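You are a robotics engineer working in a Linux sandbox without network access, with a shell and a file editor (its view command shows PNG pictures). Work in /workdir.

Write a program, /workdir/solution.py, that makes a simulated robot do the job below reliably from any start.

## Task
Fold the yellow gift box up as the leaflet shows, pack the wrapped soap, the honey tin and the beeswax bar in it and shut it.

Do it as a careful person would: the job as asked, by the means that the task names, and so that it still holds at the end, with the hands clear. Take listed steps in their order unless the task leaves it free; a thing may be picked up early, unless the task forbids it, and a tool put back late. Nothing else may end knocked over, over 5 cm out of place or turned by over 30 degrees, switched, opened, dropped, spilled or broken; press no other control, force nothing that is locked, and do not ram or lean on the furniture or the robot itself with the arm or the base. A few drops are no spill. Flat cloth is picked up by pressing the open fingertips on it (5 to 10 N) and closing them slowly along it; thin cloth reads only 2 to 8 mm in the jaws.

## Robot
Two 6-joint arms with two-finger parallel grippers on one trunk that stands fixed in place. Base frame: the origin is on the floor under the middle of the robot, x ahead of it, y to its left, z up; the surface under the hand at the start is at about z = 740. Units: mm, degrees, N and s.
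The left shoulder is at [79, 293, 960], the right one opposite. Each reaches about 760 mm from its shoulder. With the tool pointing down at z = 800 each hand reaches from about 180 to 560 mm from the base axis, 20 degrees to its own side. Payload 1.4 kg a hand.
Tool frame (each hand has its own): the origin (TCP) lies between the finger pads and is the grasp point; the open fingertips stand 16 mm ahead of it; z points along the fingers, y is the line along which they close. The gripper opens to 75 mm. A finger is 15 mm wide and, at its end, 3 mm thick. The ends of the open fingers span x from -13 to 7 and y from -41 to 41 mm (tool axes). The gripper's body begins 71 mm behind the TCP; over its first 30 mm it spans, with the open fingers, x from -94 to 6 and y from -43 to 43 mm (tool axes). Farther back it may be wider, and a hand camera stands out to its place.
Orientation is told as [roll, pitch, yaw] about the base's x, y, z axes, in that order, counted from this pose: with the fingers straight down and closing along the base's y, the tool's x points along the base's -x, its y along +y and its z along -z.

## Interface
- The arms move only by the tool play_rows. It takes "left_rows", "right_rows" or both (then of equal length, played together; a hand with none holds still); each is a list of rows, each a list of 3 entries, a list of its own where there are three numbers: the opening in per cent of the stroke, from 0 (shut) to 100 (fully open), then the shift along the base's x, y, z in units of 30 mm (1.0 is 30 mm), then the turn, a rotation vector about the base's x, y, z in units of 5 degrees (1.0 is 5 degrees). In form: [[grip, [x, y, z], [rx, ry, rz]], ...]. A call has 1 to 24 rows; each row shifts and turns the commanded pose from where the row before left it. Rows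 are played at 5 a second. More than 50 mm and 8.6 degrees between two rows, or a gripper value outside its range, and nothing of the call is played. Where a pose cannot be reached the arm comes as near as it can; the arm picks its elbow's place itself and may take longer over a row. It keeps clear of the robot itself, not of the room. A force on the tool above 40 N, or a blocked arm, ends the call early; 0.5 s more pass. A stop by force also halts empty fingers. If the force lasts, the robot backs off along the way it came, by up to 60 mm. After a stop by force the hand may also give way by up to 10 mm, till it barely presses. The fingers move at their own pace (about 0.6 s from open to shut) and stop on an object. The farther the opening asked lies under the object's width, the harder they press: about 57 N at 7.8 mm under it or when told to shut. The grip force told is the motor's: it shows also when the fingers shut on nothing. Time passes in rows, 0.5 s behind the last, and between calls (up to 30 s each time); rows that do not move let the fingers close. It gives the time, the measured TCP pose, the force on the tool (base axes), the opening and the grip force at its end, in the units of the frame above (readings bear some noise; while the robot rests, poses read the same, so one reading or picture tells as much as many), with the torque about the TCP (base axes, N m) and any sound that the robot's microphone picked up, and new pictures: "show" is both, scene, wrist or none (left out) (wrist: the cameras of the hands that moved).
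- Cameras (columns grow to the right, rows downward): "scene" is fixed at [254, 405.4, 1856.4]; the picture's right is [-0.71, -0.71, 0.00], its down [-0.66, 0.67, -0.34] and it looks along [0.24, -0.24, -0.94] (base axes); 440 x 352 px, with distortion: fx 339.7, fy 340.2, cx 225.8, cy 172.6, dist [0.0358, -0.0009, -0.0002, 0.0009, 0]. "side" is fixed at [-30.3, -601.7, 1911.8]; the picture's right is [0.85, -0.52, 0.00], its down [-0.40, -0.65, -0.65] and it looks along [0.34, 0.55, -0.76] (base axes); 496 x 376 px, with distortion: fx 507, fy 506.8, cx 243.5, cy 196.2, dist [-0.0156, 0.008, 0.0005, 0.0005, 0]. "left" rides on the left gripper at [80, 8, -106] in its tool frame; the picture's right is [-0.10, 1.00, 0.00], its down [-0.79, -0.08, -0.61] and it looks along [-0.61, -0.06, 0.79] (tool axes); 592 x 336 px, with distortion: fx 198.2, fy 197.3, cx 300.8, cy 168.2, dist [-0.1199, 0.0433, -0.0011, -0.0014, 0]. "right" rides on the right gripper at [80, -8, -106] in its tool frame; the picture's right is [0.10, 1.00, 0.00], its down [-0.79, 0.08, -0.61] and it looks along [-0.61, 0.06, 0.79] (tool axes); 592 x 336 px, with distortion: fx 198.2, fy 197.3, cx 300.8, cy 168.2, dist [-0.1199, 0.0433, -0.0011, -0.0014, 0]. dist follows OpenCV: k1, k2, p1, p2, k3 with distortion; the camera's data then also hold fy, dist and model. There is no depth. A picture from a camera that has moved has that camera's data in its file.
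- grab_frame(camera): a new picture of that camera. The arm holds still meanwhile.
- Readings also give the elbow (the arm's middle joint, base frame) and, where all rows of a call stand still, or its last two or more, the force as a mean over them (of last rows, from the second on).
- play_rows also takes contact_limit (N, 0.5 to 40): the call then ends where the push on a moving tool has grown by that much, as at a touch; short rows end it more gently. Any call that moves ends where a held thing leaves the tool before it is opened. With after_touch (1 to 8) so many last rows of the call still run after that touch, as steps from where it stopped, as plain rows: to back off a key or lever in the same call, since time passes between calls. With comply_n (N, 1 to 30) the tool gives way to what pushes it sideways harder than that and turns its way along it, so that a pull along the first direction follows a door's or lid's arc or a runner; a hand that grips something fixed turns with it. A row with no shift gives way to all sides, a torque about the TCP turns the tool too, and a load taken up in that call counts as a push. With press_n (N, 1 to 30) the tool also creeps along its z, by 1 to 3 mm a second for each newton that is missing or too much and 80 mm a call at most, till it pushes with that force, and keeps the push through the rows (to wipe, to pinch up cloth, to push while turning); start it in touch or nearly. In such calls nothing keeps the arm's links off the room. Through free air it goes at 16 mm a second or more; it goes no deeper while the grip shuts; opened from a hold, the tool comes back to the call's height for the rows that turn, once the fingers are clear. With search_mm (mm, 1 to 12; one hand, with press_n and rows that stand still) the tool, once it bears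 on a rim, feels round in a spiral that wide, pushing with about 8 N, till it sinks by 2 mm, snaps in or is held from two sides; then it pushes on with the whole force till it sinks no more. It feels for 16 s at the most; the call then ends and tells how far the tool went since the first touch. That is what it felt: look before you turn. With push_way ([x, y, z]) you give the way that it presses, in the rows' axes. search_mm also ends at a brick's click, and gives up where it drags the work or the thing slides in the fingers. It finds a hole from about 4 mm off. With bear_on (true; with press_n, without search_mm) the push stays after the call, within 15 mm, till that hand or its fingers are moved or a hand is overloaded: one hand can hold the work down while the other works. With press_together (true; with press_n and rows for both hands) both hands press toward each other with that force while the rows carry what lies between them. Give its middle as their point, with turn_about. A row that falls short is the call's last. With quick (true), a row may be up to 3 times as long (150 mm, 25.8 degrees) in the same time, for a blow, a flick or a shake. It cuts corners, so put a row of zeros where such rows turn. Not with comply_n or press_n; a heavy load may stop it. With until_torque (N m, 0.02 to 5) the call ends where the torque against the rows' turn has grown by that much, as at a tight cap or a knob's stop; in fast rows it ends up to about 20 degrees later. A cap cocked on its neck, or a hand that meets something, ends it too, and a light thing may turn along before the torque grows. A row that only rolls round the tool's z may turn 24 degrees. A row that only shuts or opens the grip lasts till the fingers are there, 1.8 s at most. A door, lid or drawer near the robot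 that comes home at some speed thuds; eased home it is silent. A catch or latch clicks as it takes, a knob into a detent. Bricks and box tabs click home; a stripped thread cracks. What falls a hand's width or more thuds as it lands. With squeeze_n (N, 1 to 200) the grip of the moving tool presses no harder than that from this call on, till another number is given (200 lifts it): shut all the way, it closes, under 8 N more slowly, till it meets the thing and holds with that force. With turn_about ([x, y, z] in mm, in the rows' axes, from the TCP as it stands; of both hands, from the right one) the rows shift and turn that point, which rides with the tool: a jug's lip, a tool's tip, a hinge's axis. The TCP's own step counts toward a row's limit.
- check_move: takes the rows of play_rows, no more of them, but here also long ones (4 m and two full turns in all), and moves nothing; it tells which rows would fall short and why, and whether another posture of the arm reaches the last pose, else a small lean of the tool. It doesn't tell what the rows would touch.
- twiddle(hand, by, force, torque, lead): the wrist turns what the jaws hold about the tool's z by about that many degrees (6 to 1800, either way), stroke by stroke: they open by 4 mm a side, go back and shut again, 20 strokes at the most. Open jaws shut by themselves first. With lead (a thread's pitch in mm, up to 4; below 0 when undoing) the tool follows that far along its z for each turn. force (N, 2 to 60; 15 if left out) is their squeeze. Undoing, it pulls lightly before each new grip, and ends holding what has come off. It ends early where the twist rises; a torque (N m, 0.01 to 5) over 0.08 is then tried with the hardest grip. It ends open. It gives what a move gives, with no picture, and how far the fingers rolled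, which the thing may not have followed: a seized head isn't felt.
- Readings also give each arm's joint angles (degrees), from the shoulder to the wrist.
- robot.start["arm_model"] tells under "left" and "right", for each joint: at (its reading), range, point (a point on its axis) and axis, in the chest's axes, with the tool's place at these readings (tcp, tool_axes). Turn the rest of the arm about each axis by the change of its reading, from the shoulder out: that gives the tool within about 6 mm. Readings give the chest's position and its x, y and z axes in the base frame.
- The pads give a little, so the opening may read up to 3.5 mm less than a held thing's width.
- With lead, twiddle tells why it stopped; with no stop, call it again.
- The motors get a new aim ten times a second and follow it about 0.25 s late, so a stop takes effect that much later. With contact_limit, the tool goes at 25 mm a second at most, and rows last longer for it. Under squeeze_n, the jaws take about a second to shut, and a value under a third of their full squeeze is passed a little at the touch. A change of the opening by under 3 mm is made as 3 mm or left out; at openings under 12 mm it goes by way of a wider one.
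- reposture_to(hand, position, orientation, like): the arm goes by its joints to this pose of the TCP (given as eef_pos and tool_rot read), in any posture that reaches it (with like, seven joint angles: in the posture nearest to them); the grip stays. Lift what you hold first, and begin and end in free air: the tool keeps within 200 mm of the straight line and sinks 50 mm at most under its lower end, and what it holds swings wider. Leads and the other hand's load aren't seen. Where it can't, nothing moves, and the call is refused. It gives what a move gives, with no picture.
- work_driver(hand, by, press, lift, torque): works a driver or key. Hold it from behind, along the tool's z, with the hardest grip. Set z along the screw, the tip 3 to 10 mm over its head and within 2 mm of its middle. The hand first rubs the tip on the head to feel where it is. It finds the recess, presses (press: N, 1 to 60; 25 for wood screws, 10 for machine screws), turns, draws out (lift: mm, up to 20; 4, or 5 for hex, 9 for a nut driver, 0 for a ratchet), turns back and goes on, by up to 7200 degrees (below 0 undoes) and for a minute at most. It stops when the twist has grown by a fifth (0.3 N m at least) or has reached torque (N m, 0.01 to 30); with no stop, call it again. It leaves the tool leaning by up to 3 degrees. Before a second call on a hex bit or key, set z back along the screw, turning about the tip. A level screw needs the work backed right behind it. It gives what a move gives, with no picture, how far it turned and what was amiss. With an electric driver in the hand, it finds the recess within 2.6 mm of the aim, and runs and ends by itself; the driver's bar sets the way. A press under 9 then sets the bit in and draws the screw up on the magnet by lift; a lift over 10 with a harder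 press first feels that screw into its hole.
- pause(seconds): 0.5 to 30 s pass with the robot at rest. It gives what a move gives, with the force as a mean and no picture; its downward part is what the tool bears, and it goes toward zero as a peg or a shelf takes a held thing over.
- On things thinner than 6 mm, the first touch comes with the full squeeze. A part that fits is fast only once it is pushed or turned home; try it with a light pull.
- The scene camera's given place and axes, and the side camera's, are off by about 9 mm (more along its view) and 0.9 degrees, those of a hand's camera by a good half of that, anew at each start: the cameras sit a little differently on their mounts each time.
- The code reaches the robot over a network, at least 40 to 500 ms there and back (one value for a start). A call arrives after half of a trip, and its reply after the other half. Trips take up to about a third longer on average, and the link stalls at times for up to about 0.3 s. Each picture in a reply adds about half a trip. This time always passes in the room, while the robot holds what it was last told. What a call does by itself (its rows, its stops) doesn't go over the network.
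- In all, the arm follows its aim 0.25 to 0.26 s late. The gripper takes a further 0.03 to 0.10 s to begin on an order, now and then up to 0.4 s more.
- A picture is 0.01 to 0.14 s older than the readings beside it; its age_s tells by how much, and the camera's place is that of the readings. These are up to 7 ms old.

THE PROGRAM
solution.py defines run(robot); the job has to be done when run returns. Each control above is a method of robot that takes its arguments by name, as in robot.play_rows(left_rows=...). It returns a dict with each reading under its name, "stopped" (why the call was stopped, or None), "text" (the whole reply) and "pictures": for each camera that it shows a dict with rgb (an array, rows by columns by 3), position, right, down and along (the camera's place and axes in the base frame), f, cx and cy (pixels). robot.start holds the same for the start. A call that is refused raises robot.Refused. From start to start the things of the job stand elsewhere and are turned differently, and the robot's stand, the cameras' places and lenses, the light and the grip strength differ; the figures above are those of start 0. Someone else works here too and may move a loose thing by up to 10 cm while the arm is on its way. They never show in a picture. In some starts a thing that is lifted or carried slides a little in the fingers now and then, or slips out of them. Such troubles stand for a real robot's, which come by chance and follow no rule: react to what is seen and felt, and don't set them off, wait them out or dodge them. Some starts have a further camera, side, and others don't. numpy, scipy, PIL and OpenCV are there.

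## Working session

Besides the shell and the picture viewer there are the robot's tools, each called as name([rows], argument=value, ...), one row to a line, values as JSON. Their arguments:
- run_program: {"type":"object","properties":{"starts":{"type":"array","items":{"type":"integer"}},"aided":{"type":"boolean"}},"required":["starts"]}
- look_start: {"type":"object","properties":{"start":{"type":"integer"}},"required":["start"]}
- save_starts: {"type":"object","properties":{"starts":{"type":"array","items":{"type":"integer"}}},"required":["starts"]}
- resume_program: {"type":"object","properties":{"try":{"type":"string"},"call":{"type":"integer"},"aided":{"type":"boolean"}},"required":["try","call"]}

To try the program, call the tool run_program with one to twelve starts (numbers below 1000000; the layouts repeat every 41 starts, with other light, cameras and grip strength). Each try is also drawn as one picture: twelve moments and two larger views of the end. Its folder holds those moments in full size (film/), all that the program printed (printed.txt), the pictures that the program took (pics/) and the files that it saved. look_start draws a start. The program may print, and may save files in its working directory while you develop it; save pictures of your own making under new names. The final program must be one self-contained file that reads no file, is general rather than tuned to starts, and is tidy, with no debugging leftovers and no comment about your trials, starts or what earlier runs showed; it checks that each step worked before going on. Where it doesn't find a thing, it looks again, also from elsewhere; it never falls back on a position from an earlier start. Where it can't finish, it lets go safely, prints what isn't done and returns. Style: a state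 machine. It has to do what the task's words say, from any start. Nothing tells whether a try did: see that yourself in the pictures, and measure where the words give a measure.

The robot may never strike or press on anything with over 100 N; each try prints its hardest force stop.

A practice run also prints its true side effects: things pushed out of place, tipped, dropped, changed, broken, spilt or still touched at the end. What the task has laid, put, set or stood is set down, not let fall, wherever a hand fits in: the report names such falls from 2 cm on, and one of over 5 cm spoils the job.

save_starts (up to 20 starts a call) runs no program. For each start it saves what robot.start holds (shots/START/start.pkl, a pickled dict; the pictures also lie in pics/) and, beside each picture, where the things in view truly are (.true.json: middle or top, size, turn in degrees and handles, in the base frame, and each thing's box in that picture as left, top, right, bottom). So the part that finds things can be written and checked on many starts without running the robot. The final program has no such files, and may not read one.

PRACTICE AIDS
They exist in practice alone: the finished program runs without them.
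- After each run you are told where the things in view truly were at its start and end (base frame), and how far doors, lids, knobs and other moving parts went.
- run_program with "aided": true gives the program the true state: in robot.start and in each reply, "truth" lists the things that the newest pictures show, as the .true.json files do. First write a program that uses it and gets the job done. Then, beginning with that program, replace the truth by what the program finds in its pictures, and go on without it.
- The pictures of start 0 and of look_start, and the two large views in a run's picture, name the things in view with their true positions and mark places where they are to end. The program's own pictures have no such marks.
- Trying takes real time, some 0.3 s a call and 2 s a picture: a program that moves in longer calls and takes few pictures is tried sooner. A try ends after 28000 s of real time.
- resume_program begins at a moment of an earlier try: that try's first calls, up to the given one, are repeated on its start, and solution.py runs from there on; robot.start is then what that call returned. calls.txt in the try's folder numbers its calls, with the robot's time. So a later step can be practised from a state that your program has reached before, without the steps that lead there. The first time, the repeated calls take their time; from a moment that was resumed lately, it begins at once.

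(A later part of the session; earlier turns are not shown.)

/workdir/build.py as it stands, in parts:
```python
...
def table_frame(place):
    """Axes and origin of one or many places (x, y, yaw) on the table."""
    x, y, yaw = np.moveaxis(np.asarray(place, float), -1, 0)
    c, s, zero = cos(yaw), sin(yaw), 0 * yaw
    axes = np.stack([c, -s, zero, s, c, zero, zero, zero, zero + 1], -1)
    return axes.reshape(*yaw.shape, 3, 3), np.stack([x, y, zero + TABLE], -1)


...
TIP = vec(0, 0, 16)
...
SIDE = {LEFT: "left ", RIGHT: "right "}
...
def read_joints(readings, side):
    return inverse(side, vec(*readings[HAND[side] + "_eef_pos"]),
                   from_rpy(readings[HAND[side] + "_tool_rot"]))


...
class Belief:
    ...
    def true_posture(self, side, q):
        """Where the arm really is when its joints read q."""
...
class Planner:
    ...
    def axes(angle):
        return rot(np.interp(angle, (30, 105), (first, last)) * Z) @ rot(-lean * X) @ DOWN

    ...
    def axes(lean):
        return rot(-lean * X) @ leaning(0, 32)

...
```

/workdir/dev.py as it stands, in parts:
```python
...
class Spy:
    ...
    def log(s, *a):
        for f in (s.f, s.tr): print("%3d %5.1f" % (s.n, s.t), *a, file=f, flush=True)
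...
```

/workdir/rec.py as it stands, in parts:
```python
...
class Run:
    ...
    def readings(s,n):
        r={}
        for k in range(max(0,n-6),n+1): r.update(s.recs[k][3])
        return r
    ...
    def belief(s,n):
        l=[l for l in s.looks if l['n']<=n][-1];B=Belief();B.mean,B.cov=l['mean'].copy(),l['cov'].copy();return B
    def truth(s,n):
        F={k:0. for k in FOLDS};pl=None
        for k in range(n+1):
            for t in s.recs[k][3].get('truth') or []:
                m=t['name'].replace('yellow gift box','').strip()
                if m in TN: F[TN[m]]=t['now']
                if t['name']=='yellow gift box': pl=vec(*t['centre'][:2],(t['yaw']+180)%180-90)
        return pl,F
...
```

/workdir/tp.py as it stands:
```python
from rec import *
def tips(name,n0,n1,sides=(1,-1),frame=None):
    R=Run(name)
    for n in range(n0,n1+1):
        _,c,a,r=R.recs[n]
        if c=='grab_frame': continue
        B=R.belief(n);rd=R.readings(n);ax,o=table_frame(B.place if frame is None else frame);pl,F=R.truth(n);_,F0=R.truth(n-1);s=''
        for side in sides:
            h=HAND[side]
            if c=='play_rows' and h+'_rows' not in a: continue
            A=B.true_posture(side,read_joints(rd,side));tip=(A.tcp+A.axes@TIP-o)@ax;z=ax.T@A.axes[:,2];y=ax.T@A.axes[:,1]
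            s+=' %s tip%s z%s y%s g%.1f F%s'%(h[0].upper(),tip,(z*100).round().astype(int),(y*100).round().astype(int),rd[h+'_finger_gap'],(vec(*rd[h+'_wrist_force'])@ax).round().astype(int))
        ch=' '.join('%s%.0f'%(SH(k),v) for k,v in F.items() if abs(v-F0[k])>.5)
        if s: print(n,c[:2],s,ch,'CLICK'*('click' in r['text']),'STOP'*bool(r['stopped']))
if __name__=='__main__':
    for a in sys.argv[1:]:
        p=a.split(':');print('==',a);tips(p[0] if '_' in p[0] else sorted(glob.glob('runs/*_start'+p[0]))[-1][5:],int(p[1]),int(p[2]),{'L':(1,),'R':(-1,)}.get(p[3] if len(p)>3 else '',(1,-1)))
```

```bash
cd /workdir && python3 - <<'EOF'
from rec import *
R=Run('058_start30')
for n in range(232,238):
    r=R.readings(n);print(n,R.recs[n][1],[k for k in R.recs[n][2]],r['right_eef_pos'],r['right_wrist_force'],r['left_eef_pos'],r['left_wrist_force'])
print(R.recs[235][3]['text'][:900])
R=Run('058_start16');print(R.recs[484][3]['text'][:500])
EOF
python3 tp.py 16:476:484:L | cut -c1-150; python3 tp.py 0:490:520 | tail -14| cut -c1-150
```

```text
232 play_rows ['left_rows', 'squeeze_n'] [457.9, 105.8, 805.7] [1.3, 1.0, 8.3] [450.1, 257.2, 787.8] [-0.6, 0.5, -0.1]
233 play_rows ['left_rows', 'squeeze_n'] [457.9, 105.9, 805.7] [0.3, 1.1, 5.2] [446.0, 256.9, 780.4] [3.0, -0.4, 10.8]
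234 play_rows ['left_rows'] [457.9, 105.9, 805.7] [0.4, -0.5, 6.9] [442.1, 256.3, 772.3] [4.0, -1.0, 10.6]
235 play_rows ['left_rows'] [461.8, 105.4, 808.6] [0.1, 0.1, 0.0] [445.4, 254.9, 770.3] [1.8, 0.0, 1.1]
236 play_rows ['left_rows'] [460.3, 105.4, 807.9] [0.2, -0.2, 0.6] [442.7, 255.2, 769.2] [0.7, -0.7, 1.9]
237 play_rows ['left_rows', 'squeeze_n'] [459.7, 106.2, 807.9] [0.5, 0.1, -0.1] [387.9, 251.7, 852.0] [2.4, 1.0, -2.0]
t: 371.9
left_eef_pos: [445.4, 254.9, 770.3]
left_tool_rot: [-3.0, -32.9, 11.0]
left_wrist_force: [1.8, 0.0, 1.1]
left_mean force: [4.62, -0.94, 11.3]
left_moment: [-0.03, -0.1, 0.05]
left_finger_gap: 22.3
left_gripper_force: 4.1
left_joint angles: [8.1, 27.0, 0.0, 128.8, -8.1, 97.3, 16.0]
left_elbow: [199.0, 280.1, 1194.9]
right_eef_pos: [461.8, 105.4, 808.6]
right_tool_rot: [1.8, -35.0, 6.9]
right_wrist_force: [0.1, 0.1, 0.0]
right_mean force: [0.1, 0.34, 6.96]
right_moment: [0.09, -0.03, -0.02]
right_finger_gap: 9.0
right_gripper_force: 36.6
right_joint angles: [48.8, 57.7, 0.0, 61.2, 32.5, 111.1, 36.0]
right_elbow: [219.9, -117.1, 1101.0]
left joints allow a turn about the tool's z of: [140.0, -100.0]
chest position: [0.1, 0.2, 960.0]
chest axes: [[1.0, 0.0, 0.0], [0.0, 1.0, 0.0], [0.0, 0.0, 1.0]]
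stops so far: 1
stopped in row 5 (left hand): the arm was blocked; the commanded pose i
t: 726.3
left_eef_pos: [472.4, 119.4, 827.6]
left_tool_rot: [-3.5, -65.8, -28.0]
left_wrist_force: [-0.5, -0.1, -0.4]
left_moment: [-0.03, -0.14, 0.03]
left_finger_gap: 70.3
left_gripper_force: 0.0
left_joint angles: [20.0, 27.6, 0.0, 140.5, -53.5, 79.3, -3.3]
left_elbow: [193.9, 250.9, 1194.0]
right_eef_pos: [621.0, -20.0, 907.5]
right_tool_rot: [-0.7, -51.5, 62.2]
right_wrist_force: [-1.0, -0.1, -0.4]
right_moment: [0.0, -0.02, 0.0]
right_finger_gap: 31.5
right_gripper_force: 0.1
right_joint a
== 16:476:484:L
476 pl  L tip[-28.1  27.1 101.1] z[ 21 -91 -36] y[85 -1 53] g36.5 F[0 1 5] Lid61  
477 pl  L tip[-26.1  28.4 100.6] z[ 22 -91 -36] y[85 -1 53] g36.5 F[-2 -2  1] Lid62  
478 pl  L tip[-27.8  29.6  87.8] z[ 29 -90 -32] y[74  0 67] g36.1 F[-1  1  7] Lid71  
479 pl  L tip[-27.2  29.6  87.8] z[ 29 -90 -32] y[74  0 67] g36.1 F[-2  2  5]   
480 pl  L tip[-38.7  35.4  76.3] z[  5 -88 -48] y[100   5   1] g70.3 F[1 2 6] Lid92 Tk88  
481 pl  L tip[-52.7  33.5  77.6] z[  0 -88 -48] y[100   1  -2] g70.3 F[-1  1  4]   
482 pl  L tip[-52.6  27.4  76.4] z[ -1 -90 -44] y[100   0  -1] g70.3 F[ 1 -2  8]   
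483 pl  L tip[-54.   25.2  75.9] z[  0 -90 -44] y[100   0   0] g70.3 F[1 2 7]   
484 pl  L tip[-53.4  20.6  81.8] z[  0 -91 -41] y[100  -1   0] g70.3 F[0 0 0]   STOP
== 0:490:520Traceback (most recent call last):
  File "/workdir/tp.py", line 17, in <module>
    p=a.split(':');print('==',a);tips(p[0] if '_' in p[0] else sorted(glob.glob('runs/*_start'+p[0]))[-1][5:],int(p[1]),int(p[2]),{'L':(1,),'R':(-1,)}.get(p[3] if len(p)>3 else '',(1,-1)))
                                 ~~~~^^^^^^^^^^^^^^^^^^^^^^^^^^^^^^^^^^^^^^^^^^^^^^^^^^^^^^^^^^^^^^^^^^^^^^^^^^^^^^^^^^^^^^^^^^^^^^^^^^^^^^^^^^^^^^^^^^^^^^^^^^^^^^^^^^^^^^^^^^^^^^^^^^^^^^^
  File "/workdir/tp.py", line 5, in tips
    _,c,a,r=R.recs[n]
            ~~~~~~^^^
IndexError: list index out of range
```

```bash
cd /workdir && cat > d15.py <<'EOF'
from rec import *
for d in sorted(glob.glob('runs/%s_start*'%sys.argv[1])):
    if len(sys.argv)>2 and d.split('start')[1] not in sys.argv[2:]: continue
    R=Run(d[5:]);log=open(d+'/log.txt').read().splitlines()
    for l in log:
        if 'begin' in l and 'roll_wall' in l:
            n0=int(l.split()[0]);h=l.split()[3];side=1 if h=='left' else -1
            ks=[n for n in range(n0,min(n0+25,len(R.recs))) if R.recs[n][2].get('squeeze_n')==10]
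            if not ks: print(d,l);continue
            print(d[14:],h,ks[0],'F%.0f B%.0f'%tuple(R.truth(ks[0])[1][k] for k in('front','back')),end='');s=''
            for n in range(ks[0]-2,min(ks[0]+5,len(R.recs))):
                if h+'_rows' not in R.recs[n][2]: continue
                rd=R.readings(n);B=R.belief(n);ax,o=table_frame(B.place);A=B.true_posture(side,read_joints(rd,side));tip=(A.tcp+A.axes@TIP-o)@ax;F=R.truth(n)[1]
                s+=' | g%.1f y%.0f z%.0f f%.0f %.0f,%.0f,%.0f%s'%(rd[h+'_finger_gap'],abs(tip[1]),tip[2],rd[h+'_wrist_force'][2],*(F[SIDE[side]+k] for k in('outer','top','inner')),' C'*('click' in R.recs[n][3]['text']))
                if 'click' in R.recs[n][3]['text']: break
            print(s)
EOF
python3 d15.py 058
```

```text
0 right 224 F85 B87 | g24.2 y76 z31 f2 90,88,75 | g8.4 y81 z32 f-0 90,69,111 | g9.0 y81 z32 f0 90,69,111 | g9.6 y82 z8 f10 90,82,98 C
0 left 239 F88 B88 | g26.4 y75 z29 f2 90,99,61 | g8.4 y81 z31 f0 90,70,110 | g9.0 y81 z31 f-1 90,70,110 | g9.3 y83 z17 f6 90,82,98 C
16 right 285 F85 B87 | g26.2 y76 z30 f1 90,79,82 | g8.4 y83 z30 f-1 90,68,112 | g9.1 y83 z30 f0 90,68,112 | g9.5 y86 z10 f11 90,77,103 | g9.5 y85 z8 f14 90,79,101 | g9.5 y85 z8 f16 90,80,100 C
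16 left 302 F88 B88 | g26.2 y77 z28 f5 90,99,62 | g8.4 y84 z30 f-0 90,70,110 | g9.1 y84 z30 f-1 90,70,110 | g9.5 y85 z18 f7 90,82,98 C
21 right 217 F80 B89 | g25.8 y76 z30 f2 89,63,98 | g8.4 y83 z29 f-0 90,65,115 | g8.8 y83 z29 f0 90,64,115 | g9.6 y84 z10 f10 90,64,116 | g9.4 y84 z6 f12 90,64,116 | g9.2 y84 z6 f13 90,64,116
runs/058_start21 235 398.7 TROUBLE the box does not look as expected ['roll_wall', 'station', 'bring', 'hold', 'f', 'begin', 'f', 'look']
runs/058_start21 246 424.0 TROUBLE the box does not look as expected ['roll_wall', 'station', 'bring', 'hold', 'f', 'begin', 'f', 'look']
runs/058_start21 257 448.2 TROUBLE the box does not look as expected ['roll_wall', 'station', 'bring', 'hold', 'f', 'begin', 'f', 'look']
25 right 296 F80 B89 | g24.4 y78 z29 f-0 90,62,102 | g8.5 y85 z29 f-1 90,63,117 | g8.9 y85 z29 f-1 90,63,117 | g9.2 y84 z9 f11 90,63,116 | g9.2 y83 z8 f12 90,64,116 | g9.2 y84 z7 f14 90,64,116
runs/058_start25 314 478.2 TROUBLE the box does not look as expected ['roll_wall', 'station', 'bring', 'hold', 'f', 'begin', 'f', 'look']
runs/058_start25 325 501.5 TROUBLE the box does not look as expected ['roll_wall', 'station', 'bring', 'hold', 'f', 'begin', 'f', 'look']
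runs/058_start25 336 525.0 TROUBLE the box does not look as expected ['roll_wall', 'station', 'bring', 'hold', 'f', 'begin', 'f', 'look']
29 right 255 F85 B88 | g25.1 y77 z32 f1 90,92,68 | g8.6 y84 z34 f0 90,69,111 | g9.0 y83 z34 f1 90,69,111 | g9.7 y84 z7 f9 90,83,98 C
29 left 270 F88 B88 | g26.4 y76 z29 f3 90,99,61 | g15.4 y80 z32 f1 90,76,96 | g8.8 y84 z31 f-1 90,72,109 | g8.8 y85 z28 f17 90,72,108 | g8.8 y87 z27 f22 90,72,108 | g8.8 y89 z23 f25 90,72,108 | g8.8 y86 z29 f1 90,73,108
29 left 299 F88 B88 | g26.2 y83 z24 f0 90,78,101 | g8.6 y88 z25 f1 90,79,101 | g9.2 y88 z25 f-0 90,79,102 | g9.5 y89 z18 f8 90,81,100 C
30 right 217 F84 B90 | g24.6 y77 z34 f2 90,91,69 | g8.5 y83 z35 f0 90,70,110 | g9.0 y83 z35 f1 90,70,110 | g9.4 y83 z6 f10 90,83,98 C
30 left 232 F88 B89 | g26.5 y77 z31 f3 90,99,61 | g18.9 y79 z33 f1 89,86,81 | g18.9 y79 z33 f-0 89,84,84 | g20.2 y79 z25 f11 89,84,84 | g21.4 y79 z17 f11 89,83,84 | g22.3 y77 z15 f1 89,82,86 | g22.3 y78 z14 f2 89,82,86
30 left 313 F90 B89 | g26.9 y92 z62 f14 25,84,42 | g0.0 y87 z63 f10 16,79,58 | g0.0 y87 z62 f11 16,79,58 | g0.0 y91 z16 f12 16,94,84 | g0.0 y94 z7 f12 -0,100,83 | g0.0 y94 z6 f14 -0,100,83 | g0.0 y94 z11 f0 3,99,83
8 right 219 F85 B87 | g25.7 y77 z31 f1 90,88,73 | g8.6 y83 z32 f-1 90,69,111 | g9.0 y83 z32 f-1 90,69,111 | g9.8 y83 z7 f10 90,82,98 C
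8 left 234 F88 B87 | g26.1 y76 z28 f3 90,99,61 | g8.6 y83 z31 f-1 90,69,111 | g9.0 y83 z31 f-1 90,69,111 | g9.4 y86 z18 f7 90,82,99 C
```

```bash
cd /workdir && python3 - <<'EOF'
from rec import *
for name,ns,h in (('058_start29',range(268,276),'left'),('058_start0',range(237,242),'left'),('058_start30',range(230,236),'left'),('058_start0',range(222,227),'right')):
    R=Run(name)
    for n in ns:
        r=R.readings(n);a=R.recs[n][2];print(name[4:],n,a.get('squeeze_n'),len(a.get(h+'_rows',[])),'gap',r[h+'_finger_gap'],'gf',r[h+'_gripper_force'],'F',r[h+'_wrist_force'],'M',r[h+'_moment'],'t',r['t'])
EOF
grep -n "" runs/058_start30/log.txt | sed -n '/ROLL_WALL 1/,$p' | cut -c1-200 | head -24
```

```text
start29 268 None 24 gap 26.4 gf 0.9 F [0.6, -1.0, 2.8] M [0.04, 0.07, 0.06] t 445.1
start29 269 None 6 gap 15.4 gf 52.6 F [-0.6, 2.5, 0.7] M [-0.74, -0.26, -0.13] t 447.0
start29 270 10 3 gap 8.8 gf 35.0 F [0.1, -0.2, -0.9] M [0.2, -0.09, -0.04] t 448.3
start29 271 3 9 gap 8.8 gf 34.5 F [0.2, 0.9, 16.6] M [0.03, 0.02, -0.01] t 450.9
start29 272 None 5 gap 8.8 gf 35.0 F [-1.4, 1.2, 22.1] M [0.03, -0.27, 0.0] t 452.6
start29 273 None 5 gap 8.8 gf 34.7 F [-3.2, 1.0, 24.9] M [0.0, -0.44, 0.04] t 454.2
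start29 274 None 3 gap 8.8 gf 34.4 F [4.0, -0.9, 0.7] M [0.16, -0.03, 0.02] t 455.5
start29 275 200 6 gap 32.8 gf 0.0 F [-0.2, 1.9, -2.4] M [-0.09, -0.11, -0.06] t 457.6
start0 237 None 24 gap 26.4 gf 1.6 F [-0.3, -1.3, 2.4] M [0.05, 0.09, 0.07] t 391.7
start0 238 None 6 gap 8.4 gf 56.7 F [2.3, -0.3, 0.0] M [0.13, 0.22, 0.09] t 393.6
start0 239 10 3 gap 9.0 gf 11.2 F [0.6, 0.3, -0.7] M [0.0, -0.11, -0.03] t 395.4
start0 240 3 9 gap 9.3 gf 6.1 F [4.4, -0.7, 6.2] M [0.06, -0.07, 0.04] t 397.9
start0 241 None 4 gap 9.6 gf 6.2 F [0.6, -0.9, -2.8] M [-0.04, -0.11, 0.0] t 399.4
start30 230 None 24 gap 26.5 gf 0.5 F [-2.4, -0.5, 3.1] M [0.07, 0.05, 0.02] t 362.6
start30 231 None 6 gap 18.9 gf 53.0 F [1.0, 0.4, 0.9] M [-0.82, -0.12, -0.24] t 364.4
start30 232 10 3 gap 18.9 gf 10.9 F [-0.6, 0.5, -0.1] M [-0.23, -0.11, -0.06] t 365.7
start30 233 3 9 gap 20.2 gf 5.8 F [3.0, -0.4, 10.8] M [-0.01, 0.01, -0.02] t 368.1
start30 234 None 5 gap 21.4 gf 5.8 F [4.0, -1.0, 10.6] M [0.0, -0.16, 0.04] t 369.8
start30 235 None 5 gap 22.3 gf 4.1 F [1.8, 0.0, 1.1] M [-0.03, -0.1, 0.05] t 371.9
start0 222 None 24 gap 24.2 gf 1.3 F [3.7, 5.6, 1.5] M [0.0, 0.05, -0.08] t 362.2
start0 223 None 6 gap 8.4 gf 57.3 F [-0.3, 0.0, -0.5] M [-0.19, 0.06, -0.19] t 364.1
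start0 224 10 3 gap 9.0 gf 14.3 F [0.9, 1.0, 0.1] M [-0.09, 0.03, -0.08] t 365.4
start0 225 3 9 gap 9.6 gf 4.9 F [3.8, 2.2, 10.3] M [-0.07, 0.3, -0.04] t 367.9
start0 226 None 4 gap 9.6 gf 5.0 F [-5.7, -6.0, -2.9] M [0.01, -0.02, -0.06] t 369.4
57:224 347.6 ROLL_WALL 1 at [458. 181.  10.] {'r': 'wall'} | true Rfe90 F88 Ri98 Lfe81 Ro90 Rt83 Lo33 Rbe90 B90 Rw4 Lbe83 Lid-7
58:225 348.7   begin left roll_wall []
59:228 351.6   look [1] dplace [-2.2 -0.5  0.3] Lfe 75/81 Lbe 89/83
60:235 371.9 TROUBLE a move was cut short: stopped in row 5 (left hand): the arm was blocked; the commanded pose is now the measured one ['roll_wall', 'follow', 'follow', 'flush', 'play']
61:247 387.0   fit ok ['scene', 'side', 'left', 'right'] 557/654 chi 26
62:247 387.0   look [1, -1] dplace [-3.4 -0.5  1.4] Lfe 36/84 Lo 73/48 Lt -0/56 Li -0/49 Rw 3/4 Lbe -21/85 Lw -1/1 Lid -10/-7 Tk 6/0
63:247 387.0 FOLD_EARS 1 at [472. 192.   9.]  | true Rfe89 F88 Ri97 Lfe84 Ro90 Rt82 Lo48 Rbe90 B89 Lt56 Li49 Rw4 Lbe85 Lid-7
64:247 387.0   begin right grip_front [50, -30, 1]
65:250 394.3   look [-1] dplace [-3.7  0.1  1.3] Lfe 36/84 Lo 73/48 Lt 0/56 Li -0/49 Lbe -21/85 Tk 6/0
66:253 399.4   begin left fold_ear ['front']
67:256 402.0   look [1] dplace [-4.4 -0.9  1.3] Lfe 36/85 Lo 73/48 Lt 0/56 Li 0/49 Lbe -21/85 Tk 5/0
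68:265 413.8   fit ok ['scene', 'side', 'left'] 271/361 chi 26
69:265 413.8   look [1] dplace [-4.6  3.9  1.5] Lfe 66/87 Lo 75/50 Lt 0/55 Li 0/49 Lbe -19/86
70:265 413.8   begin left fold_ear ['back']
71:268 416.6   look [1] dplace [-4.9  2.8  1.4] Lfe 66/87 Lo 75/50 Lt 0/55 Li 0/49 Lbe -18/86
72:278 430.0   look [1] dplace [-6.1  2.   0.6] Lfe 66/87 Lo 74/51 B 89/89 Lt 0/55 Li 1/49 Lbe -1/86
73:278 430.0 FOLD_EARS 1 at [471. 169.   6.] {'r': 'front'} | true Rfe89 F91 Ri97 Lfe87 Ro90 Rt82 Lo51 Rbe90 B89 Lt55 Li49 Rw4 Lbe86 Lid-7
74:278 430.0   carry right front [[475.0, 164.0, 8.0], [480.0, 160.0, 10.0]]
75:281 435.5   begin left fold_ear ['back']
76:284 437.3   fit FAILED ['scene', 'left'] 93/206 chi 10
77:284 437.3   fit ok ['scene', 'left'] 109/178 chi 2
78:284 437.3   fit ok ['scene', 'left'] 109/175 chi 1
79:284 437.3 FOLD_EARS 1 at [470. 180.  12.] {'r': 'front'} | true Rfe89 F90 Ri97 Lfe86 Ro90 Rt82 Lo51 Rbe90 B89 Lt55 Li49 Rw4 Lbe86 Lid-7
80:285 439.0   begin left fold_ear ['back']
```

```bash
cd /workdir && for s in 0 8 16 29; do echo == $s; grep -n "" runs/058_start$s/log.txt | sed -n '/PACK wax\|PACK bees/,/CREASE_TUCK/p' | cut -d: -f2- | sed 's/| true.*//' | cut -c1-210 | head -24; done
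```

```text
== 0
246 406.1 PACK beeswax bar at [458. 178.  10.] {'l': 'latch'} 
246 406.1   begin left grip_wall [52]
251 411.2   look [1] dplace [-0.9 -0.2  0.5] 
253 415.5   carry left wall [[459.0, 129.0, 10.0], [460.0, 80.0, 10.0]]
259 424.2   pick beeswax bar right [ 421.7 -205.7   77.6] ((30, 0),) true [[425.0, -204.0, 756.0], -101.0]
268 440.1   look [-1] dplace [-1.8 -1.   0.1] 
273 447.9 PACK wrapped soap at [461.  81.  10.]  
281 455.6   pick wrapped soap right [ 506.9 -224.3   71.3] ((30, 0),) true [[510.0, -228.0, 756.0], -108.0]
289 468.6   look [-1] dplace [-5.6 -1.4 -0. ] 
294 476.4 PACK honey tin at [462.  81.  10.]  
296 478.8   pick honey tin right [ 333.1 -180.4   54.3] ((30, 0),) true [[338.0, -181.0, 757.0], -105.0]
301 485.2 TROUBLE the right hand has stopped 18 mm short ['pack', 'f', 'pick', 'follow', 'follow', 'verify']
310 494.6   look [1, -1] dplace [-2.4  0.7  0.4] Rw 1/3 Lw -3/0 Lid 1/-2 Tk -3/0
310 494.6 PACK honey tin at [467.  83.  10.]  
328 513.0   pick honey tin right [ 370.8 -194.8  282.6] ((30, 0),) true [[376.0, -196.0, 757.0], -104.0]
337 527.1   look [-1] dplace [-2.4  0.6  0.4] 
342 534.5 CREASE_TUCK  at [467.  83.  10.]  
== 8
241 370.7 PACK beeswax bar at [440. 159.  10.] {'l': 'latch'} 
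241 370.7   begin left grip_wall [52]
246 375.7   look [1] dplace [ 0.5  1.4 -0.7] 
249 380.4   carry left wall [[450.0, 120.0, 10.0], [460.0, 80.0, 10.0]]
256 389.8   pick beeswax bar right [ 412.2 -288.1  287.7] ((30, 0),) true [[413.0, -287.0, 756.0], -73.0]
266 406.9   look [-1] dplace [1.1 0.4 0.3] 
271 414.2 PACK wrapped soap at [459.  78.  10.]  
273 418.1   pick wrapped soap right [ 499.1 -265.7   99.7] ((30, 0),) true [[498.0, -267.0, 756.0], -80.0]
281 432.4   look [-1] dplace [-1.1 -0.7  0.2] 
286 439.5 PACK honey tin at [460.  78.  10.]  
288 443.6   pick honey tin right [ 323.6 -306.4   73.7] ((30, 0),) true [[325.0, -307.0, 757.0], -77.0]
291 449.1 TROUBLE the right hand has stopped 13 mm short ['pack', 'f', 'pick', 'follow', 'follow', 'verify']
300 458.3   look [1, -1] dplace [1.9 0.4 0.2] Rw -1/1 Lw 0/1 Lid 1/-2 Tk -2/0
300 458.3 PACK honey tin at [464.  79.  10.]  
306 464.5   pick honey tin right [ 362.  -310.5  273.3] ((30, 0),) true [[364.0, -312.0, 757.0], -77.0]
316 480.1   look [-1] dplace [2.1 0.3 0.1] 
321 486.4 CREASE_TUCK  at [464.  79.  10.]  
== 16
309 489.8 PACK beeswax bar at [439. 198.  -1.] {'l': 'latch'} 
311 492.8   begin right grip_wall [52]
315 495.7   look [-1] dplace [11.  -1.   0.1] 
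317 499.8   carry right wall [[419.0, 169.0, 15.0], [400.0, 140.0, 30.0]]
322 507.8   pick beeswax bar right [ 541.8 -123.6    2.2] ((30, 0),) true [[531.0, -124.0, 756.0], 2.0]
332 520.6   look [-1] dplace [11.1  0.4 -0.1] 
337 528.0 PACK wrapped soap at [401. 144.  30.]  
339 531.3   pick wrapped soap right [546.8 -36.  356. ] ((30, 0),) true [[534.0, -36.0, 756.0], -5.0]
347 542.1   look [-1] dplace [10.3  0.8 -0.2] 
352 549.3 PACK honey tin at [401. 145.  30.]  
354 552.9   pick honey tin right [ 536.3 -214.6   20. ] ((30, 0),) true [[529.0, -214.0, 757.0], -2.0]
363 564.1   look [-1] dplace [10.5  0.2 -0.3] 
368 570.5 CREASE_TUCK  at [401. 145.  30.]  
== 29
306 512.1 PACK beeswax bar at [437. 161.  12.] {'l': 'latch'} 
306 512.1   begin left grip_wall [52]
312 519.2   look [1] dplace [11.4  0.7 -0.1] 
315 524.4   carry left wall [[458.0, 120.0, 11.0], [480.0, 80.0, 10.0]]
321 532.3   pick beeswax bar right [ 382.2 -123.1   64.2] ((30, 0),) true [[375.0, -123.0, 756.0], -117.0]
332 547.9   look [-1] dplace [10.3  1.6  0.1] 
335 553.9 PACK wrapped soap at [479.  80.  11.]  
337 557.0   pick wrapped soap right [ 460.  -166.9   54. ] ((30, 0),) true [[450.0, -169.0, 756.0], -124.0]
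347 570.4   look [-1] dplace [9.2 0.5 0.1] 
352 578.1 PACK honey tin at [479.  80.  11.]  
388 614.6 TROUBLE the honey tin is not to be seen ['pack']
```

```bash
cd /workdir && sed -n '/^# -.* the goods/,$p' src/b_vision.py | head -150; grep -n "^def \|^class \|    def " src/b_vision.py
```

```text
15:def read_joints(readings, side):
20:def sample(image, u, v, outside=0.0):
24:def grown(mask, radius):
29:class View:
32:    def __init__(self, name, picture, readings):
58:    def project(self, camera, points):
67:    def cast(self, camera, pixels, height):
74:    def edge_rows(self, camera, points, along, outward):
84:    def silhouette(self, camera, rims):
91:def twists(axes, through=None):
99:def find_edges(image, usable, pixels, normals, reach, width, floor):
112:def robust_step(information, drift, rows, errors, noise, scale):
122:def finger_outline(gap):
136:class Belief:
139:    def __init__(self):
153:    def __getitem__(self, key):
157:    def place(self):
161:    def folds(self):
164:    def reset(self, key, mean, sigma):
169:    def loosen(self, key, sigma):
172:    def true_posture(self, side, q):
181:    def joints_for(self, side, tcp, axes):
187:    def camera(self, view):
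194:    def camera_twists(self, view, position):
207:    def fit_mount(self, side, views):
225:    def rims(self, folds=None, place=None):
229:    def card_edges(self):
243:    def outline_rows(self, view, camera, edges, rims):
250:        def at(image, offset):
262:    def fit(self, views):
299:    def contour_score(self, view, camera, folds, name):
313:    def sweep(self, views, name, angles, doubt):
332:    def locate(self, view, turn, distance):
351:class Good:
360:    def round(self):
372:def blobs(mask):
376:def standing_out(good, view):
385:def looks_like(good, view, inside, ring):
394:def spot_good(good, view, camera, support):
425:def spot_board(view, camera, goods):
448:def spot_leaflet(view, camera):
```

```bash
cd /workdir && sed -n '1,463p' src/b_vision.py
```

```text
# ------------------------------------------------------------------------------------- vision

# The fingers' outline as a hand's camera sees it: (z, y beyond the pad) along their flat face,
# and (z, x) along the far edge of the pad.
FINGER_FACE_X, FINGER_END_Z = 7.4, 12.85
FINGER_OUTER = [(15.7, -1.54), (11.7, 2.06), (7.7, 2.83), (2.7, 3.7), (-2.3, 4.6), (-7.3, 5.45),
                (-13.3, 6.65), (-19.3, 8.99), (-25.3, 11.49), (-31.3, 13.97), (-37.3, 16.48),
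                (-43.3, 18.98)]
FINGER_INNER = [(10.7, -8.45), (5.7, -12.98), (-0.3, -18.02), (-6.3, -21.92), (-12.3, -25.87),
                (-18.3, -29.76), (-24.3, -33.88), (-30.3, -37.81), (-36.3, -41.96)]


def read_joints(readings, side):
    return inverse(side, vec(*readings[HAND[side] + "_eef_pos"]),
                   from_rpy(readings[HAND[side] + "_tool_rot"]))


def sample(image, u, v, outside=0.0):
    return cv2.remap(image, np.float32(u), np.float32(v), cv2.INTER_LINEAR, borderValue=outside)


def grown(mask, radius):
    shape = cv2.getStructuringElement(cv2.MORPH_ELLIPSE, (2 * radius + 1,) * 2)
    return cv2.dilate(np.uint8(mask), shape)


class View:
    """A picture with its lens, its colour maps and the posture of the arm that took it."""

    def __init__(self, name, picture, readings):
        self.name, self.rgb = name, picture["rgb"]
        self.side = {"left": LEFT, "right": RIGHT}.get(name)
        self.focal, self.centre = vec(picture["f"], picture["fy"]), vec(picture["cx"], picture["cy"])
        self.dist = vec(*picture["dist"])
        u, _, v = np.linalg.svd(np.c_[picture["right"], picture["down"], picture["along"]])
        self.axes, self.position = u @ v, vec(*picture["position"])
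        if self.side:
            self.q, self.gap = read_joints(readings, self.side), readings[name + "_finger_gap"]
            tool = Posture(self.side, self.q)
            self.axes, self.position = tool.axes.T @ self.axes, (self.position - tool.tcp) @ tool.axes
        red, green, blue = cv2.split(cv2.GaussianBlur(np.float32(self.rgb), (0, 0), 0.6))
        total = (red + green + blue + 24) / 3
        self.yellow, self.warm = (green - blue) / total, (red - green) / total
        wood = (self.yellow > 0.22) & (self.warm > 0.6 * self.yellow)
        wood |= wood.sum() < 500
        self.light = np.maximum(red, green) / np.median(red[wood])
        self.gold = self.yellow - self.warm / 2
        self.gold -= np.median(self.gold[wood])
        # The robot is grey, black or white; where it stands, nothing is known of the card.
        robot = (self.yellow < 0.17) | (self.light < (0.42 if self.side else 0.3))
        self.usable = np.float32(1 - grown(robot, 3 if self.side else 2))
        self.coloured = np.float32(1 - grown(self.yellow < 0.17, 1))
        self.shade = np.log(total)
        self.card = np.clip((self.gold - 0.15) / 0.08, -1, 1) * self.usable

    def project(self, camera, points):
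        seen = (points - camera[1]) @ camera[0]
        xy = seen[..., :2] / np.maximum(seen[..., 2], norm(seen[..., :2]) / 2.5 + 1e-6)[..., None]
        x, y, r2 = xy[..., 0], xy[..., 1], dot(xy, xy)
        k1, k2, p1, p2 = self.dist[:4]
        skew = np.stack([2 * p1 * x * y + p2 * (r2 + 2 * x * x),
                         2 * p2 * x * y + p1 * (r2 + 2 * y * y)], -1)
        return (xy * (1 + k1 * r2 + k2 * r2 * r2)[..., None] + skew) * self.focal + self.centre

    def cast(self, camera, pixels, height):
        """Where the rays through these pixels meet the level plane at this height."""
        ideal = np.float64((pixels - self.centre) / self.focal).reshape(-1, 1, 2)
        xy = cv2.undistortPointsIter(ideal, np.eye(3), self.dist, None, None, (3, 40, 1e-6))
        rays = np.c_[xy.reshape(-1, 2), np.ones(len(xy))] @ camera[0].T
        return camera[1] + rays * ((camera[1][2] - height) / np.maximum(-rays[:, 2:], 0.05))

    def edge_rows(self, camera, points, along, outward):
        """For points on edges: pixels, the edges' normals there, and how a twist moves them."""
        pixels = self.project(camera, points)
        slopes = np.stack([self.project(camera, points + 0.1 * e) - pixels for e in (X, Y, Z)], -1) * 10
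        tangent = np.einsum("nij,nj->ni", slopes, along)
        normal = tangent[:, ::-1] * (1, -1) / (norm(tangent)[:, None] + 1e-9)
        normal *= np.sign(dot(np.einsum("nij,nj->ni", slopes, outward), normal))[:, None]
        gradient = np.einsum("ni,nij->nj", normal, slopes)
        return pixels, normal, np.c_[np.cross(points, gradient), gradient]

    def silhouette(self, camera, rims):
        mask = np.zeros(self.card.shape, np.float32)
        for rim in rims:
            cv2.fillPoly(mask, [np.int32(self.project(camera, rim) * 8)], 1, shift=3)
        return mask


def twists(axes, through=None):
    """Twists (6 x n) of a degree's turn about these axes, or of a millimetre's shift along them."""
    axes = np.atleast_2d(axes)
    if through is None:
        return np.c_[0 * axes, axes].T
    return np.radians(np.c_[axes, np.cross(through, axes)]).T


def find_edges(image, usable, pixels, normals, reach, width, floor):
    """Offset and height of the steepest fall along each normal, from a level above `floor`."""
    far = np.max(reach) + width / 2
    steps, span = np.arange(-far, far + 0.1, 0.25), int(width * 4)
    u, v = np.moveaxis(pixels[:, None] + steps[:, None] * normals[:, None], -1, 0)
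    profile, offsets = sample(image, u, v), steps[span // 2:][:len(steps) - span]
    fall = (profile[:, :-span] - profile[:, span:]) * (profile[:, :-span] > floor)
    fall *= sample(usable, u, v)[:, span // 2:][:, :len(offsets)] > 0.9
    share = np.abs(offsets) / np.reshape(reach, (-1, 1))
    best = (fall * (share <= 1) * (1 - 0.3 * share ** 2)).argmax(1)
    return offsets[best], fall[np.arange(len(best)), best]


def robust_step(information, drift, rows, errors, noise, scale):
    """The Gauss-Newton step, with outliers weighed down, and the information after it."""
    step = np.zeros(len(drift))
    for _ in range(4):
        weights = 1 / noise ** 2 / (1 + ((errors - rows @ step) / scale) ** 2)
        total = information + rows.T @ (rows * weights[:, None])
        step = np.linalg.solve(total, rows.T @ (weights * errors) - information @ drift)
    return step, total


def finger_outline(gap):
    """Points on the fingers' outline, with the outline's direction and its outward side."""
    points, along, outward = [], [], []
    for s in (-1, 1):
        lines = [([(FINGER_FACE_X, s * (gap / 2 + y), z) for z, y in FINGER_OUTER], s * Y)]
        if gap > 60:
            lines.append(([(x, s * gap / 2, z) for z, x in FINGER_INNER], -s * Y))
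        for line, side in lines:
            points += line + [(FINGER_FACE_X, s * (gap / 2 + 1), FINGER_END_Z)]
            along += list(np.gradient(np.array(line), axis=0)) + [Y]
            outward += [side] * len(line) + [Z]
    return np.array(points), np.array(along), np.array(outward)


class Belief:
    """One Gaussian over the arms' errors, the cameras' places, the box's place and its folds."""

    def __init__(self):
        blocks = {"place": ((400, 200, 0), (300, 300, 90))}
        blocks.update({name: ((0,), (0.4,)) for name in FOLDS})
        blocks.update({name: ((0,) * 6, (0.7,) * 3 + (7, 7, 10)) for name in ("scene", "side")})
        for side in HAND:
            blocks[side, "offset"] = ((0, -0.5, 0.7, 1.6, 0, 0), (1.5, 1.5, 1.5, 3, 3, 4))
            blocks[side, "sag"] = ((0, 0.09, 0.04, 0.6, 1.5, 0), (0.01, 0.04, 0.1, 0.5, 0.7, 0.01))
            blocks[side, "base"] = ((0, -1.4, 0, 7, 0, -5), (0.6, 0.6, 0.01, 5, 4, 4))
            blocks[side, "mount"] = ((0, 0, 0, -2, 0, 2.7), (0.4, 0.4, 0.4, 4, 3, 4))
        ends = np.cumsum([len(mean) for mean, _ in blocks.values()])
        self.slots = {key: np.arange(end - len(blocks[key][0]), end) for key, end in zip(blocks, ends)}
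        self.mean = np.concatenate([mean for mean, _ in blocks.values()]).astype(float)
        self.cov = np.diag(np.concatenate([sigma for _, sigma in blocks.values()]) ** 2.0)

    def __getitem__(self, key):
        return self.mean[self.slots[key]]

    @property
    def place(self):
        return self["place"]

    @property
    def folds(self):
        return {name: self[name][0] for name in FOLDS}

    def reset(self, key, mean, sigma):
        slot = self.slots[key]
        self.cov[slot], self.cov[:, slot] = 0, 0
        self.mean[slot], self.cov[slot, slot] = mean, np.square(sigma)

    def loosen(self, key, sigma):
        self.cov[self.slots[key], self.slots[key]] += np.square(sigma)

    def true_posture(self, side, q):
        """Where the arm really is when its joints read q."""
        arm = Posture(side, q + self[side, "offset"] + self[side, "sag"] * Posture(side, q).weight_torques())
        turn, origin = rot(self[side, "base"][:3]), shoulder_of(side)
        shift = origin + self[side, "base"][3:] - turn @ origin
        arm.points, arm.tcp = arm.points @ turn.T + shift, arm.tcp @ turn.T + shift
        arm.hinges, arm.axes = arm.hinges @ turn.T, turn @ arm.axes
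        return arm

    def joints_for(self, side, tcp, axes):
        """What the joints read when the tool really is at this pose."""
        turn, origin = rot(self[side, "base"][:3]), shoulder_of(side)
        q = inverse(side, (tcp - origin - self[side, "base"][3:]) @ turn + origin, turn.T @ axes)
        return q - self[side, "offset"] - self[side, "sag"] * Posture(side, q).weight_torques()

    def camera(self, view):
        """Axes and position of a view's camera."""
        if not view.side:
            return rot(self[view.name][:3]) @ view.axes, view.position + self[view.name][3:]
        arm, mount = self.true_posture(view.side, view.q), self[view.side, "mount"]
        return arm.axes @ rot(mount[:3]) @ view.axes, arm.tcp + arm.axes @ (view.position + mount[3:])

    def camera_twists(self, view, position):
        moves = np.zeros((6, len(self.mean)))
        if not view.side:
            moves[:, self.slots[view.name]] = np.c_[twists(np.eye(3), position), twists(np.eye(3))]
            return moves
        side, arm = view.side, self.true_posture(view.side, view.q)
        joints = twists(arm.hinges, arm.points)
        moves[:, self.slots[side, "offset"]] = joints
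        moves[:, self.slots[side, "sag"]] = joints * Posture(side, view.q).weight_torques()
        moves[:, self.slots[side, "base"]] = np.c_[twists(np.eye(3), arm.points[0]), twists(np.eye(3))]
        moves[:, self.slots[side, "mount"]] = np.c_[twists(arm.axes.T, position), twists(arm.axes.T)]
        return moves

    def fit_mount(self, side, views):
        """Finds how a hand's camera sits on the hand from the fingers' outline in its pictures."""
        start, slot = self[side, "mount"], self.slots[side, "mount"]
        information, mount = np.linalg.inv(self.cov[np.ix_(slot, slot)]), start.copy()
        for reach in (20, 10, 4, 2, 2):
            rows, errors = [], []
            for view in views:
                camera = rot(mount[:3]) @ view.axes, view.position + mount[3:]
                pixels, normals, wrenches = view.edge_rows(camera, *finger_outline(view.gap))
                offsets, falls = find_edges(-view.light, 1 + 0 * view.light, pixels, normals, reach, 2, -0.6)
                moves = np.c_[twists(np.eye(3), camera[1]), twists(np.eye(3))]
                rows.append(-(wrenches @ moves)[falls > 0.14])
                errors.append(offsets[falls > 0.14])
            scale = max(0.6, reach / 4)
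            mount += robust_step(information, mount - start, np.vstack(rows), np.concatenate(errors),
                                 scale, scale)[0]
        self.reset((side, "mount"), mount, (0.3, 0.3, 0.3, 0.8, 0.8, 0.8))

    def rims(self, folds=None, place=None):
        place = self.place if place is None else place
        return [placed(place, rim) for rim in panel_points(folds or self.folds, "rim")]

    def card_edges(self):
        """Points on all edges of the card with their directions, and which folds carry them."""
        box_axes, origin = table_frame(self.place)
        folds, parts, hinges = self.folds, [], []
        for name, panel in PANELS.items():
            axes, shift = panel_frame(folds, name)
            axes, shift = box_axes @ axes, box_axes @ shift + origin
            ones = np.ones((len(panel.edge), 1))
            parts.append((panel.edge @ axes.T + shift, panel.normals @ axes.T, ones * axes[:, 2],
                          ones * [fold in lineage(name) for fold in FOLDS]))
            if name in FOLDS:
                hinges.append(twists(axes @ panel.hinge, axes @ panel.pivot + shift))
        return *map(np.vstack, zip(*parts)), np.hstack(hinges)

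    def outline_rows(self, view, camera, edges, rims):
        """The card's outline in a view: pixels, normals, pixels per mm and the Jacobian."""
        points, outward, faces, carried, hinges = edges
        pixels, normals, wrenches = view.edge_rows(camera, points, np.cross(faces, outward), outward)
        pixels += normals * np.abs(dot(wrenches[:, 3:], faces))[:, None] * CARD / 2
        zoom, mask = norm(wrenches[:, 3:]), view.silhouette(camera, rims)

        def at(image, offset):
            return sample(image, *(pixels + normals * np.reshape(offset, (-1, 1))).T[:, None])[0]

        keep = ((at(mask, 1.5) + at(mask, 3.5) < 0.2) & (at(mask, -2 - 1.5 * zoom) > 0.8)
                & (at(view.usable, -2) + at(view.usable, 2) > 1.9) & (zoom < 4))
        wrenches = wrenches[keep]
        rows = -wrenches @ self.camera_twists(view, camera[1])
        rows[:, self.slots["place"]] = wrenches @ np.c_[twists([X, Y]), twists(Z, vec(*self.place[:2], 0))]
        rows[:, [self.slots[name][0] for name in FOLDS]] = wrenches @ hinges * carried[keep]
        jitter = -wrenches @ np.c_[twists(np.eye(3), camera[1]), twists(np.eye(3))]
        return pixels[keep], normals[keep], zoom[keep], rows, np.c_[jitter, np.ones(len(jitter))]

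    def fit(self, views):
        """Fits the card's outline to these views. Keeps the result only if it is a good match."""
        start, size = self.mean.copy(), len(self.mean)
        # Each view has its own small error of turn, of shift, and of how far bright edges bloom.
        spreads = [np.repeat((0.2, 0.7, 0.3) if view.side else (0.02, 0.3, 0.4), (3, 3, 1)) for view in views]
        prior = block_diag(self.cov, np.diag(np.concatenate(spreads) ** 2))
        information, drift = np.linalg.inv(prior), np.zeros(len(prior))
        for narrowing in (1, 0.6, 0.35, 0.2, 0.1, 0.05):
            edges, rims, found, shares = self.card_edges(), self.rims(), [], []
            for view, slot in zip(views, np.arange(size, len(drift)).reshape(-1, 7)):
                axes, position = self.camera(view)
                camera = rot(drift[slot[:3]]) @ axes, position + drift[slot[3:6]]
                pixels, normals, zoom, rows, jitter = self.outline_rows(view, camera, edges, rims)
                if len(pixels) < 8:
                    continue
                rows = np.pad(rows, ((0, 0), (0, len(drift) - size)))
                rows[:, slot] = jitter
                slack = np.hypot(0.6, 1.2 * zoom)
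                reach = np.clip(2.5 * narrowing * np.sqrt(dot(rows @ prior, rows)), 2.5 * slack, 40)
                pixels += drift[slot[6]] * normals
                offsets, falls = find_edges(view.gold, view.usable, pixels, normals, reach, 3, 0.12)
                hit = falls > 0.09
                found.append([a[hit] for a in (rows, offsets, 2 * slack, np.maximum(0.8 * slack, reach / 4))])
                shares.append(((hit & (np.abs(offsets) < 1.6 * slack)).sum(), len(hit)))
            if not found:
                break
            step, total = robust_step(information, drift, *map(np.concatenate, zip(*found)))
            drift += step
            self.mean = start + drift[:size]
        matched, seen = np.sum(shares, 0) if shares else (0, 0)
        self.match = matched, seen, drift @ information @ drift
        if matched < max(25, 0.55 * seen) or self.match[2] > 60:
            self.mean = start
            return False
        self.cov = np.linalg.inv(total)[:size, :size]
        return True

    def contour_score(self, view, camera, folds, name):
        """The length (mm) of a panel's visible edges that show in the shading, less those that do not."""
        panel, (axes, shift) = PANELS[name], panel_frame(folds, name)
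        box_axes, origin = table_frame(self.place)
        points = panel.edge @ axes.T + shift
        shown = ~hidden(folds, (camera[1] - origin) @ box_axes, points)
        shown &= np.abs((panel.edge - panel.pivot) @ np.cross(panel.hinge, Z)) > CARD
        outward = panel.normals @ axes.T @ box_axes.T
        pixels, normals, _ = view.edge_rows(camera, placed(self.place, points),
                                            np.cross(box_axes @ axes[:, 2], outward), outward)
        u, v = np.moveaxis(pixels[:, None] + np.linspace(-1, 1, 7)[:, None] * normals[:, None] * (3 if view.side else 1.5), -1, 0)
        shown &= sample(view.coloured, u, v).min(1) > 0.9
        return 6 * (np.clip(np.ptp(sample(view.shade, u, v), axis=1) / 0.07 - 1.5, -1, 1) * shown).sum()

    def sweep(self, views, name, angles, doubt):
        """Sets a fold to the angle that fits the views best; a change has to outweigh the doubt (mm2)."""
        folds, cameras = self.folds, [self.camera(view) for view in views]
        moving = [name in lineage(panel) for panel in PANELS]
        fixed = [rim for rim, moves in zip(self.rims(), moving) if not moves]
        pivot = placed(self.place, on_panel(folds, name, *PANELS[name].pivot[:2])[None])[0]
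        evidence = [view.card * (1 - view.silhouette(camera, fixed))
                    * (max(norm(camera[1] - pivot), 150) / view.focal[0]) ** 2
                    for view, camera in zip(views, cameras)]
        angles, scores = np.r_[folds[name], angles], []
        for angle in angles:
            shape = {**folds, name: angle}
            rims = list(itertools.compress(self.rims(shape), moving))
            scores.append(sum(float(np.vdot(area, view.silhouette(camera, rims)))
                              + 5 * self.contour_score(view, camera, shape, name)
                              for view, camera, area in zip(views, cameras, evidence)))
        scores = np.array(scores) - doubt * np.minimum(np.abs(angles - folds[name]) / 20, 1)
        self.reset(name, angles[scores.argmax()], 4)

    def locate(self, view, turn, distance):
        """Searches a fixed camera's picture for the box, within this turn and distance."""
        camera, cell, half = self.camera(view), 5, 66
        steps = np.arange(-half - distance // cell, half + distance // cell + 1) * cell
        ground = np.stack(np.meshgrid(steps, steps, [0]), -1)[:, :, 0] + vec(*self.place[:2], TABLE)
        evidence = sample(view.card, *np.moveaxis(view.project(camera, ground), -1, 0))
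        best = (-np.inf,)
        for yaw in self.place[2] + np.arange(-turn, turn + 1, 4):
            shape = np.zeros((2 * half + 1,) * 2, np.uint8)
            for rim in self.rims(place=vec(*self.place[:2], yaw)):
                shadow = camera[1] + (rim - camera[1]) * (camera[1][2] - TABLE) / (camera[1][2] - rim[:, 2:])
                cv2.fillPoly(shape, [np.int32(((shadow[:, :2] - self.place[:2]) / cell + half) * 8)], 1, shift=3)
            pattern = np.float32(shape) * 1.3 - np.float32(grown(shape, 3)) * 0.3
            _, score, _, spot = cv2.minMaxLoc(cv2.matchTemplate(evidence, pattern, cv2.TM_CCORR))
            best = max(best, (score, *(self.place[:2] + steps[np.add(spot, half)]), yaw))
        self.reset("place", best[1:], (15, 15, 4))


@dataclass(frozen=True)
class Good:
    """A thing to pack: its size, and where in the box's frame its underside goes."""
    name: str
    length: float
    width: float
    height: float
    berth: tuple

    @property
    def round(self):
        return self.length == self.width


SOAP = Good("wrapped soap", 78, 48, 17, (4, -21, CARD))
WAX = Good("beeswax bar", 75, 34, 16, (4, 29, CARD))
TIN = Good("honey tin", 56, 56, 18, (4, -16, CARD + SOAP.height))
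GOODS = (SOAP, WAX, TIN)
BOARD_SIZE = vec(130, 280, 8)
LEAFLET_SIZE = vec(430, 300, 275)


def blobs(mask):
    return [c[:, 0] for c in cv2.findContours(np.uint8(mask), cv2.RETR_LIST, cv2.CHAIN_APPROX_NONE)[0]]


def standing_out(good, view):
    """The colour map in which a good is brighter than its surroundings, and levels to cut it at."""
    if good is SOAP:
        return -view.warm, np.arange(-0.16, 0.06, 0.04)
    if good is WAX:
        return view.yellow, np.arange(0.36, 0.75, 0.05)
    return -view.yellow, np.arange(-0.3, -0.05, 0.04)


def looks_like(good, view, inside, ring):
    warm, yellow = view.warm[inside], view.yellow[inside]
    if good is SOAP:
        return np.mean((warm < 0.02) & (yellow > 0.15)) > 0.12 and np.mean(yellow < 0.2) > 0.1
    if good is WAX:
        return np.median(warm) > 0.33 * np.median(yellow) and np.median(view.light[inside]) > 0.45
    return np.median(view.light[inside]) > 0.5 and np.percentile(view.warm[ring], 25) > np.median(warm) + 0.02


def spot_good(good, view, camera, support):
    """Each (misfit, place) at which a view shows something of a good's colour, shape and size."""
    image, levels = standing_out(good, view)
    height, spots = support + good.height * (1 if good.round else 0.5), []
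    for contour in (c for level in levels for c in blobs(image > level) if 24 < len(c) < 600):
        if contour.min() < 1 or (contour.max(0) > np.flip(image.shape) - 2).any():
            continue
        hull = cv2.convexHull(contour)
        outline = np.float32(view.cast(camera, hull[:, 0], height)[:, :2])
        centre, size, yaw = cv2.minAreaRect(outline)
        yaw += 90 * (size[1] > size[0])
        ray = vec(*centre, height) - camera[1]
        pixel = norm(ray) / view.focal[0]
        if not (120 < centre[0] < 950 and abs(centre[1]) < 650) or norm(ray) > -2.2 * ray[2]:
            continue
        # Seen at a slant, a block's sides widen its outline; of the tin only the top is white.
        slant = -6 if good.round else np.abs(ray @ rot(yaw * Z))[:2] / -ray[2] * good.height
        misfit = norm((np.sort(size)[::-1] + pixel / 2 - vec(good.length, good.width) - slant) / (4 + pixel))
        fill = cv2.contourArea(outline) / max(size[0] * size[1], 1)
        misfit += abs(fill - (0.79 if good.round else 0.93)) / 0.12
        if misfit > 2.5:
            continue
        inside = cv2.fillPoly(np.zeros(image.shape, np.uint8), [hull], 1)
        distance = cv2.distanceTransform(1 - inside, cv2.DIST_L2, 3) * pixel
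        inside, ring = inside > 0, (distance > 2 + pixel) & (distance < 11 + pixel)
        contrast = np.median(image[inside]) - np.percentile(image[ring], 65)
        if contrast > 0.09 and np.mean(view.yellow[ring] < 0.13) < 0.35 and looks_like(good, view, inside, ring):
            spots.append((misfit + 0.1 / contrast, vec(*centre, yaw)))
    return spots


def spot_board(view, camera, goods):
    """The place of the pale board, near the goods that have been seen."""
    if not goods:
        return None
    middle, cell, half = np.mean(goods, 0)[:2], 5, 36
    steps = np.arange(-half - 30, half + 31) * cell
    ground = np.stack(np.meshgrid(steps, steps, [0]), -1)[:, :, 0] + vec(*middle, TABLE + BOARD_SIZE[2])
    u, v = np.moveaxis(view.project(camera, ground), -1, 0)
    colour, known = sample(view.yellow + view.warm, u, v), sample(view.usable, u, v) > 0.9
    if known.sum() < 100:
        return None
    evidence = np.float32(np.clip((np.median(colour[known]) - 0.13 - colour) / 0.08, -1, 1) * known)
    for place in goods:
        evidence[norm(ground[..., :2] - place[:2]) < 42] = 1
    best = (-np.inf,)
    for yaw in range(0, 180, 3):
        corners = block((0, 0, yaw), *BOARD_SIZE)[[0, 2, 6, 4], :2]
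        shape = cv2.fillPoly(np.zeros((2 * half + 1,) * 2, np.float32), [np.int32((corners / cell + half) * 8)], 1, shift=3)
        _, score, _, spot = cv2.minMaxLoc(cv2.matchTemplate(evidence, 2 * shape - grown(shape, 3), cv2.TM_CCORR))
        best = max(best, (score, *(middle + steps[np.add(spot, half)]), yaw))
    return vec(*best[1:])


def spot_leaflet(view, camera):
    """The corners of the tent that the leaflet forms, from its white face in a fixed camera."""
    white = np.uint8((view.yellow < 0.17) & (view.light > 0.55))
    white = cv2.morphologyEx(white, cv2.MORPH_CLOSE, np.ones((3, 3)))
    outlines = [np.float32(view.cast(camera, c, TABLE)[:, :2]) for c in blobs(white) if len(c) > 120]
    sheets = [o for o in outlines if min(cv2.minAreaRect(o)[1]) > 130 and o[:, 0].mean() > 520]
    if not sheets:
        return None
    sheet = max(sheets, key=cv2.contourArea)
    corners = cv2.approxPolyDP(cv2.convexHull(sheet, clockwise=False), 15, True)[:, 0]
    left, right = max(zip(corners, np.roll(corners, -1, 0)), key=lambda edge: edge[0][1] - edge[1][1])
    along = vec(*(left - right), 0) / norm(left - right)
    back, foot = np.cross(along, Z), vec(*right, TABLE)
    width, depth, height = LEAFLET_SIZE
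    return np.array([foot + a * along + b * back + c * Z for a in (-5, width + 20)
                     for b, c in ((-5, 0), (depth / 2 - 20, height), (depth / 2 + 20, height), (depth, 0))])
```

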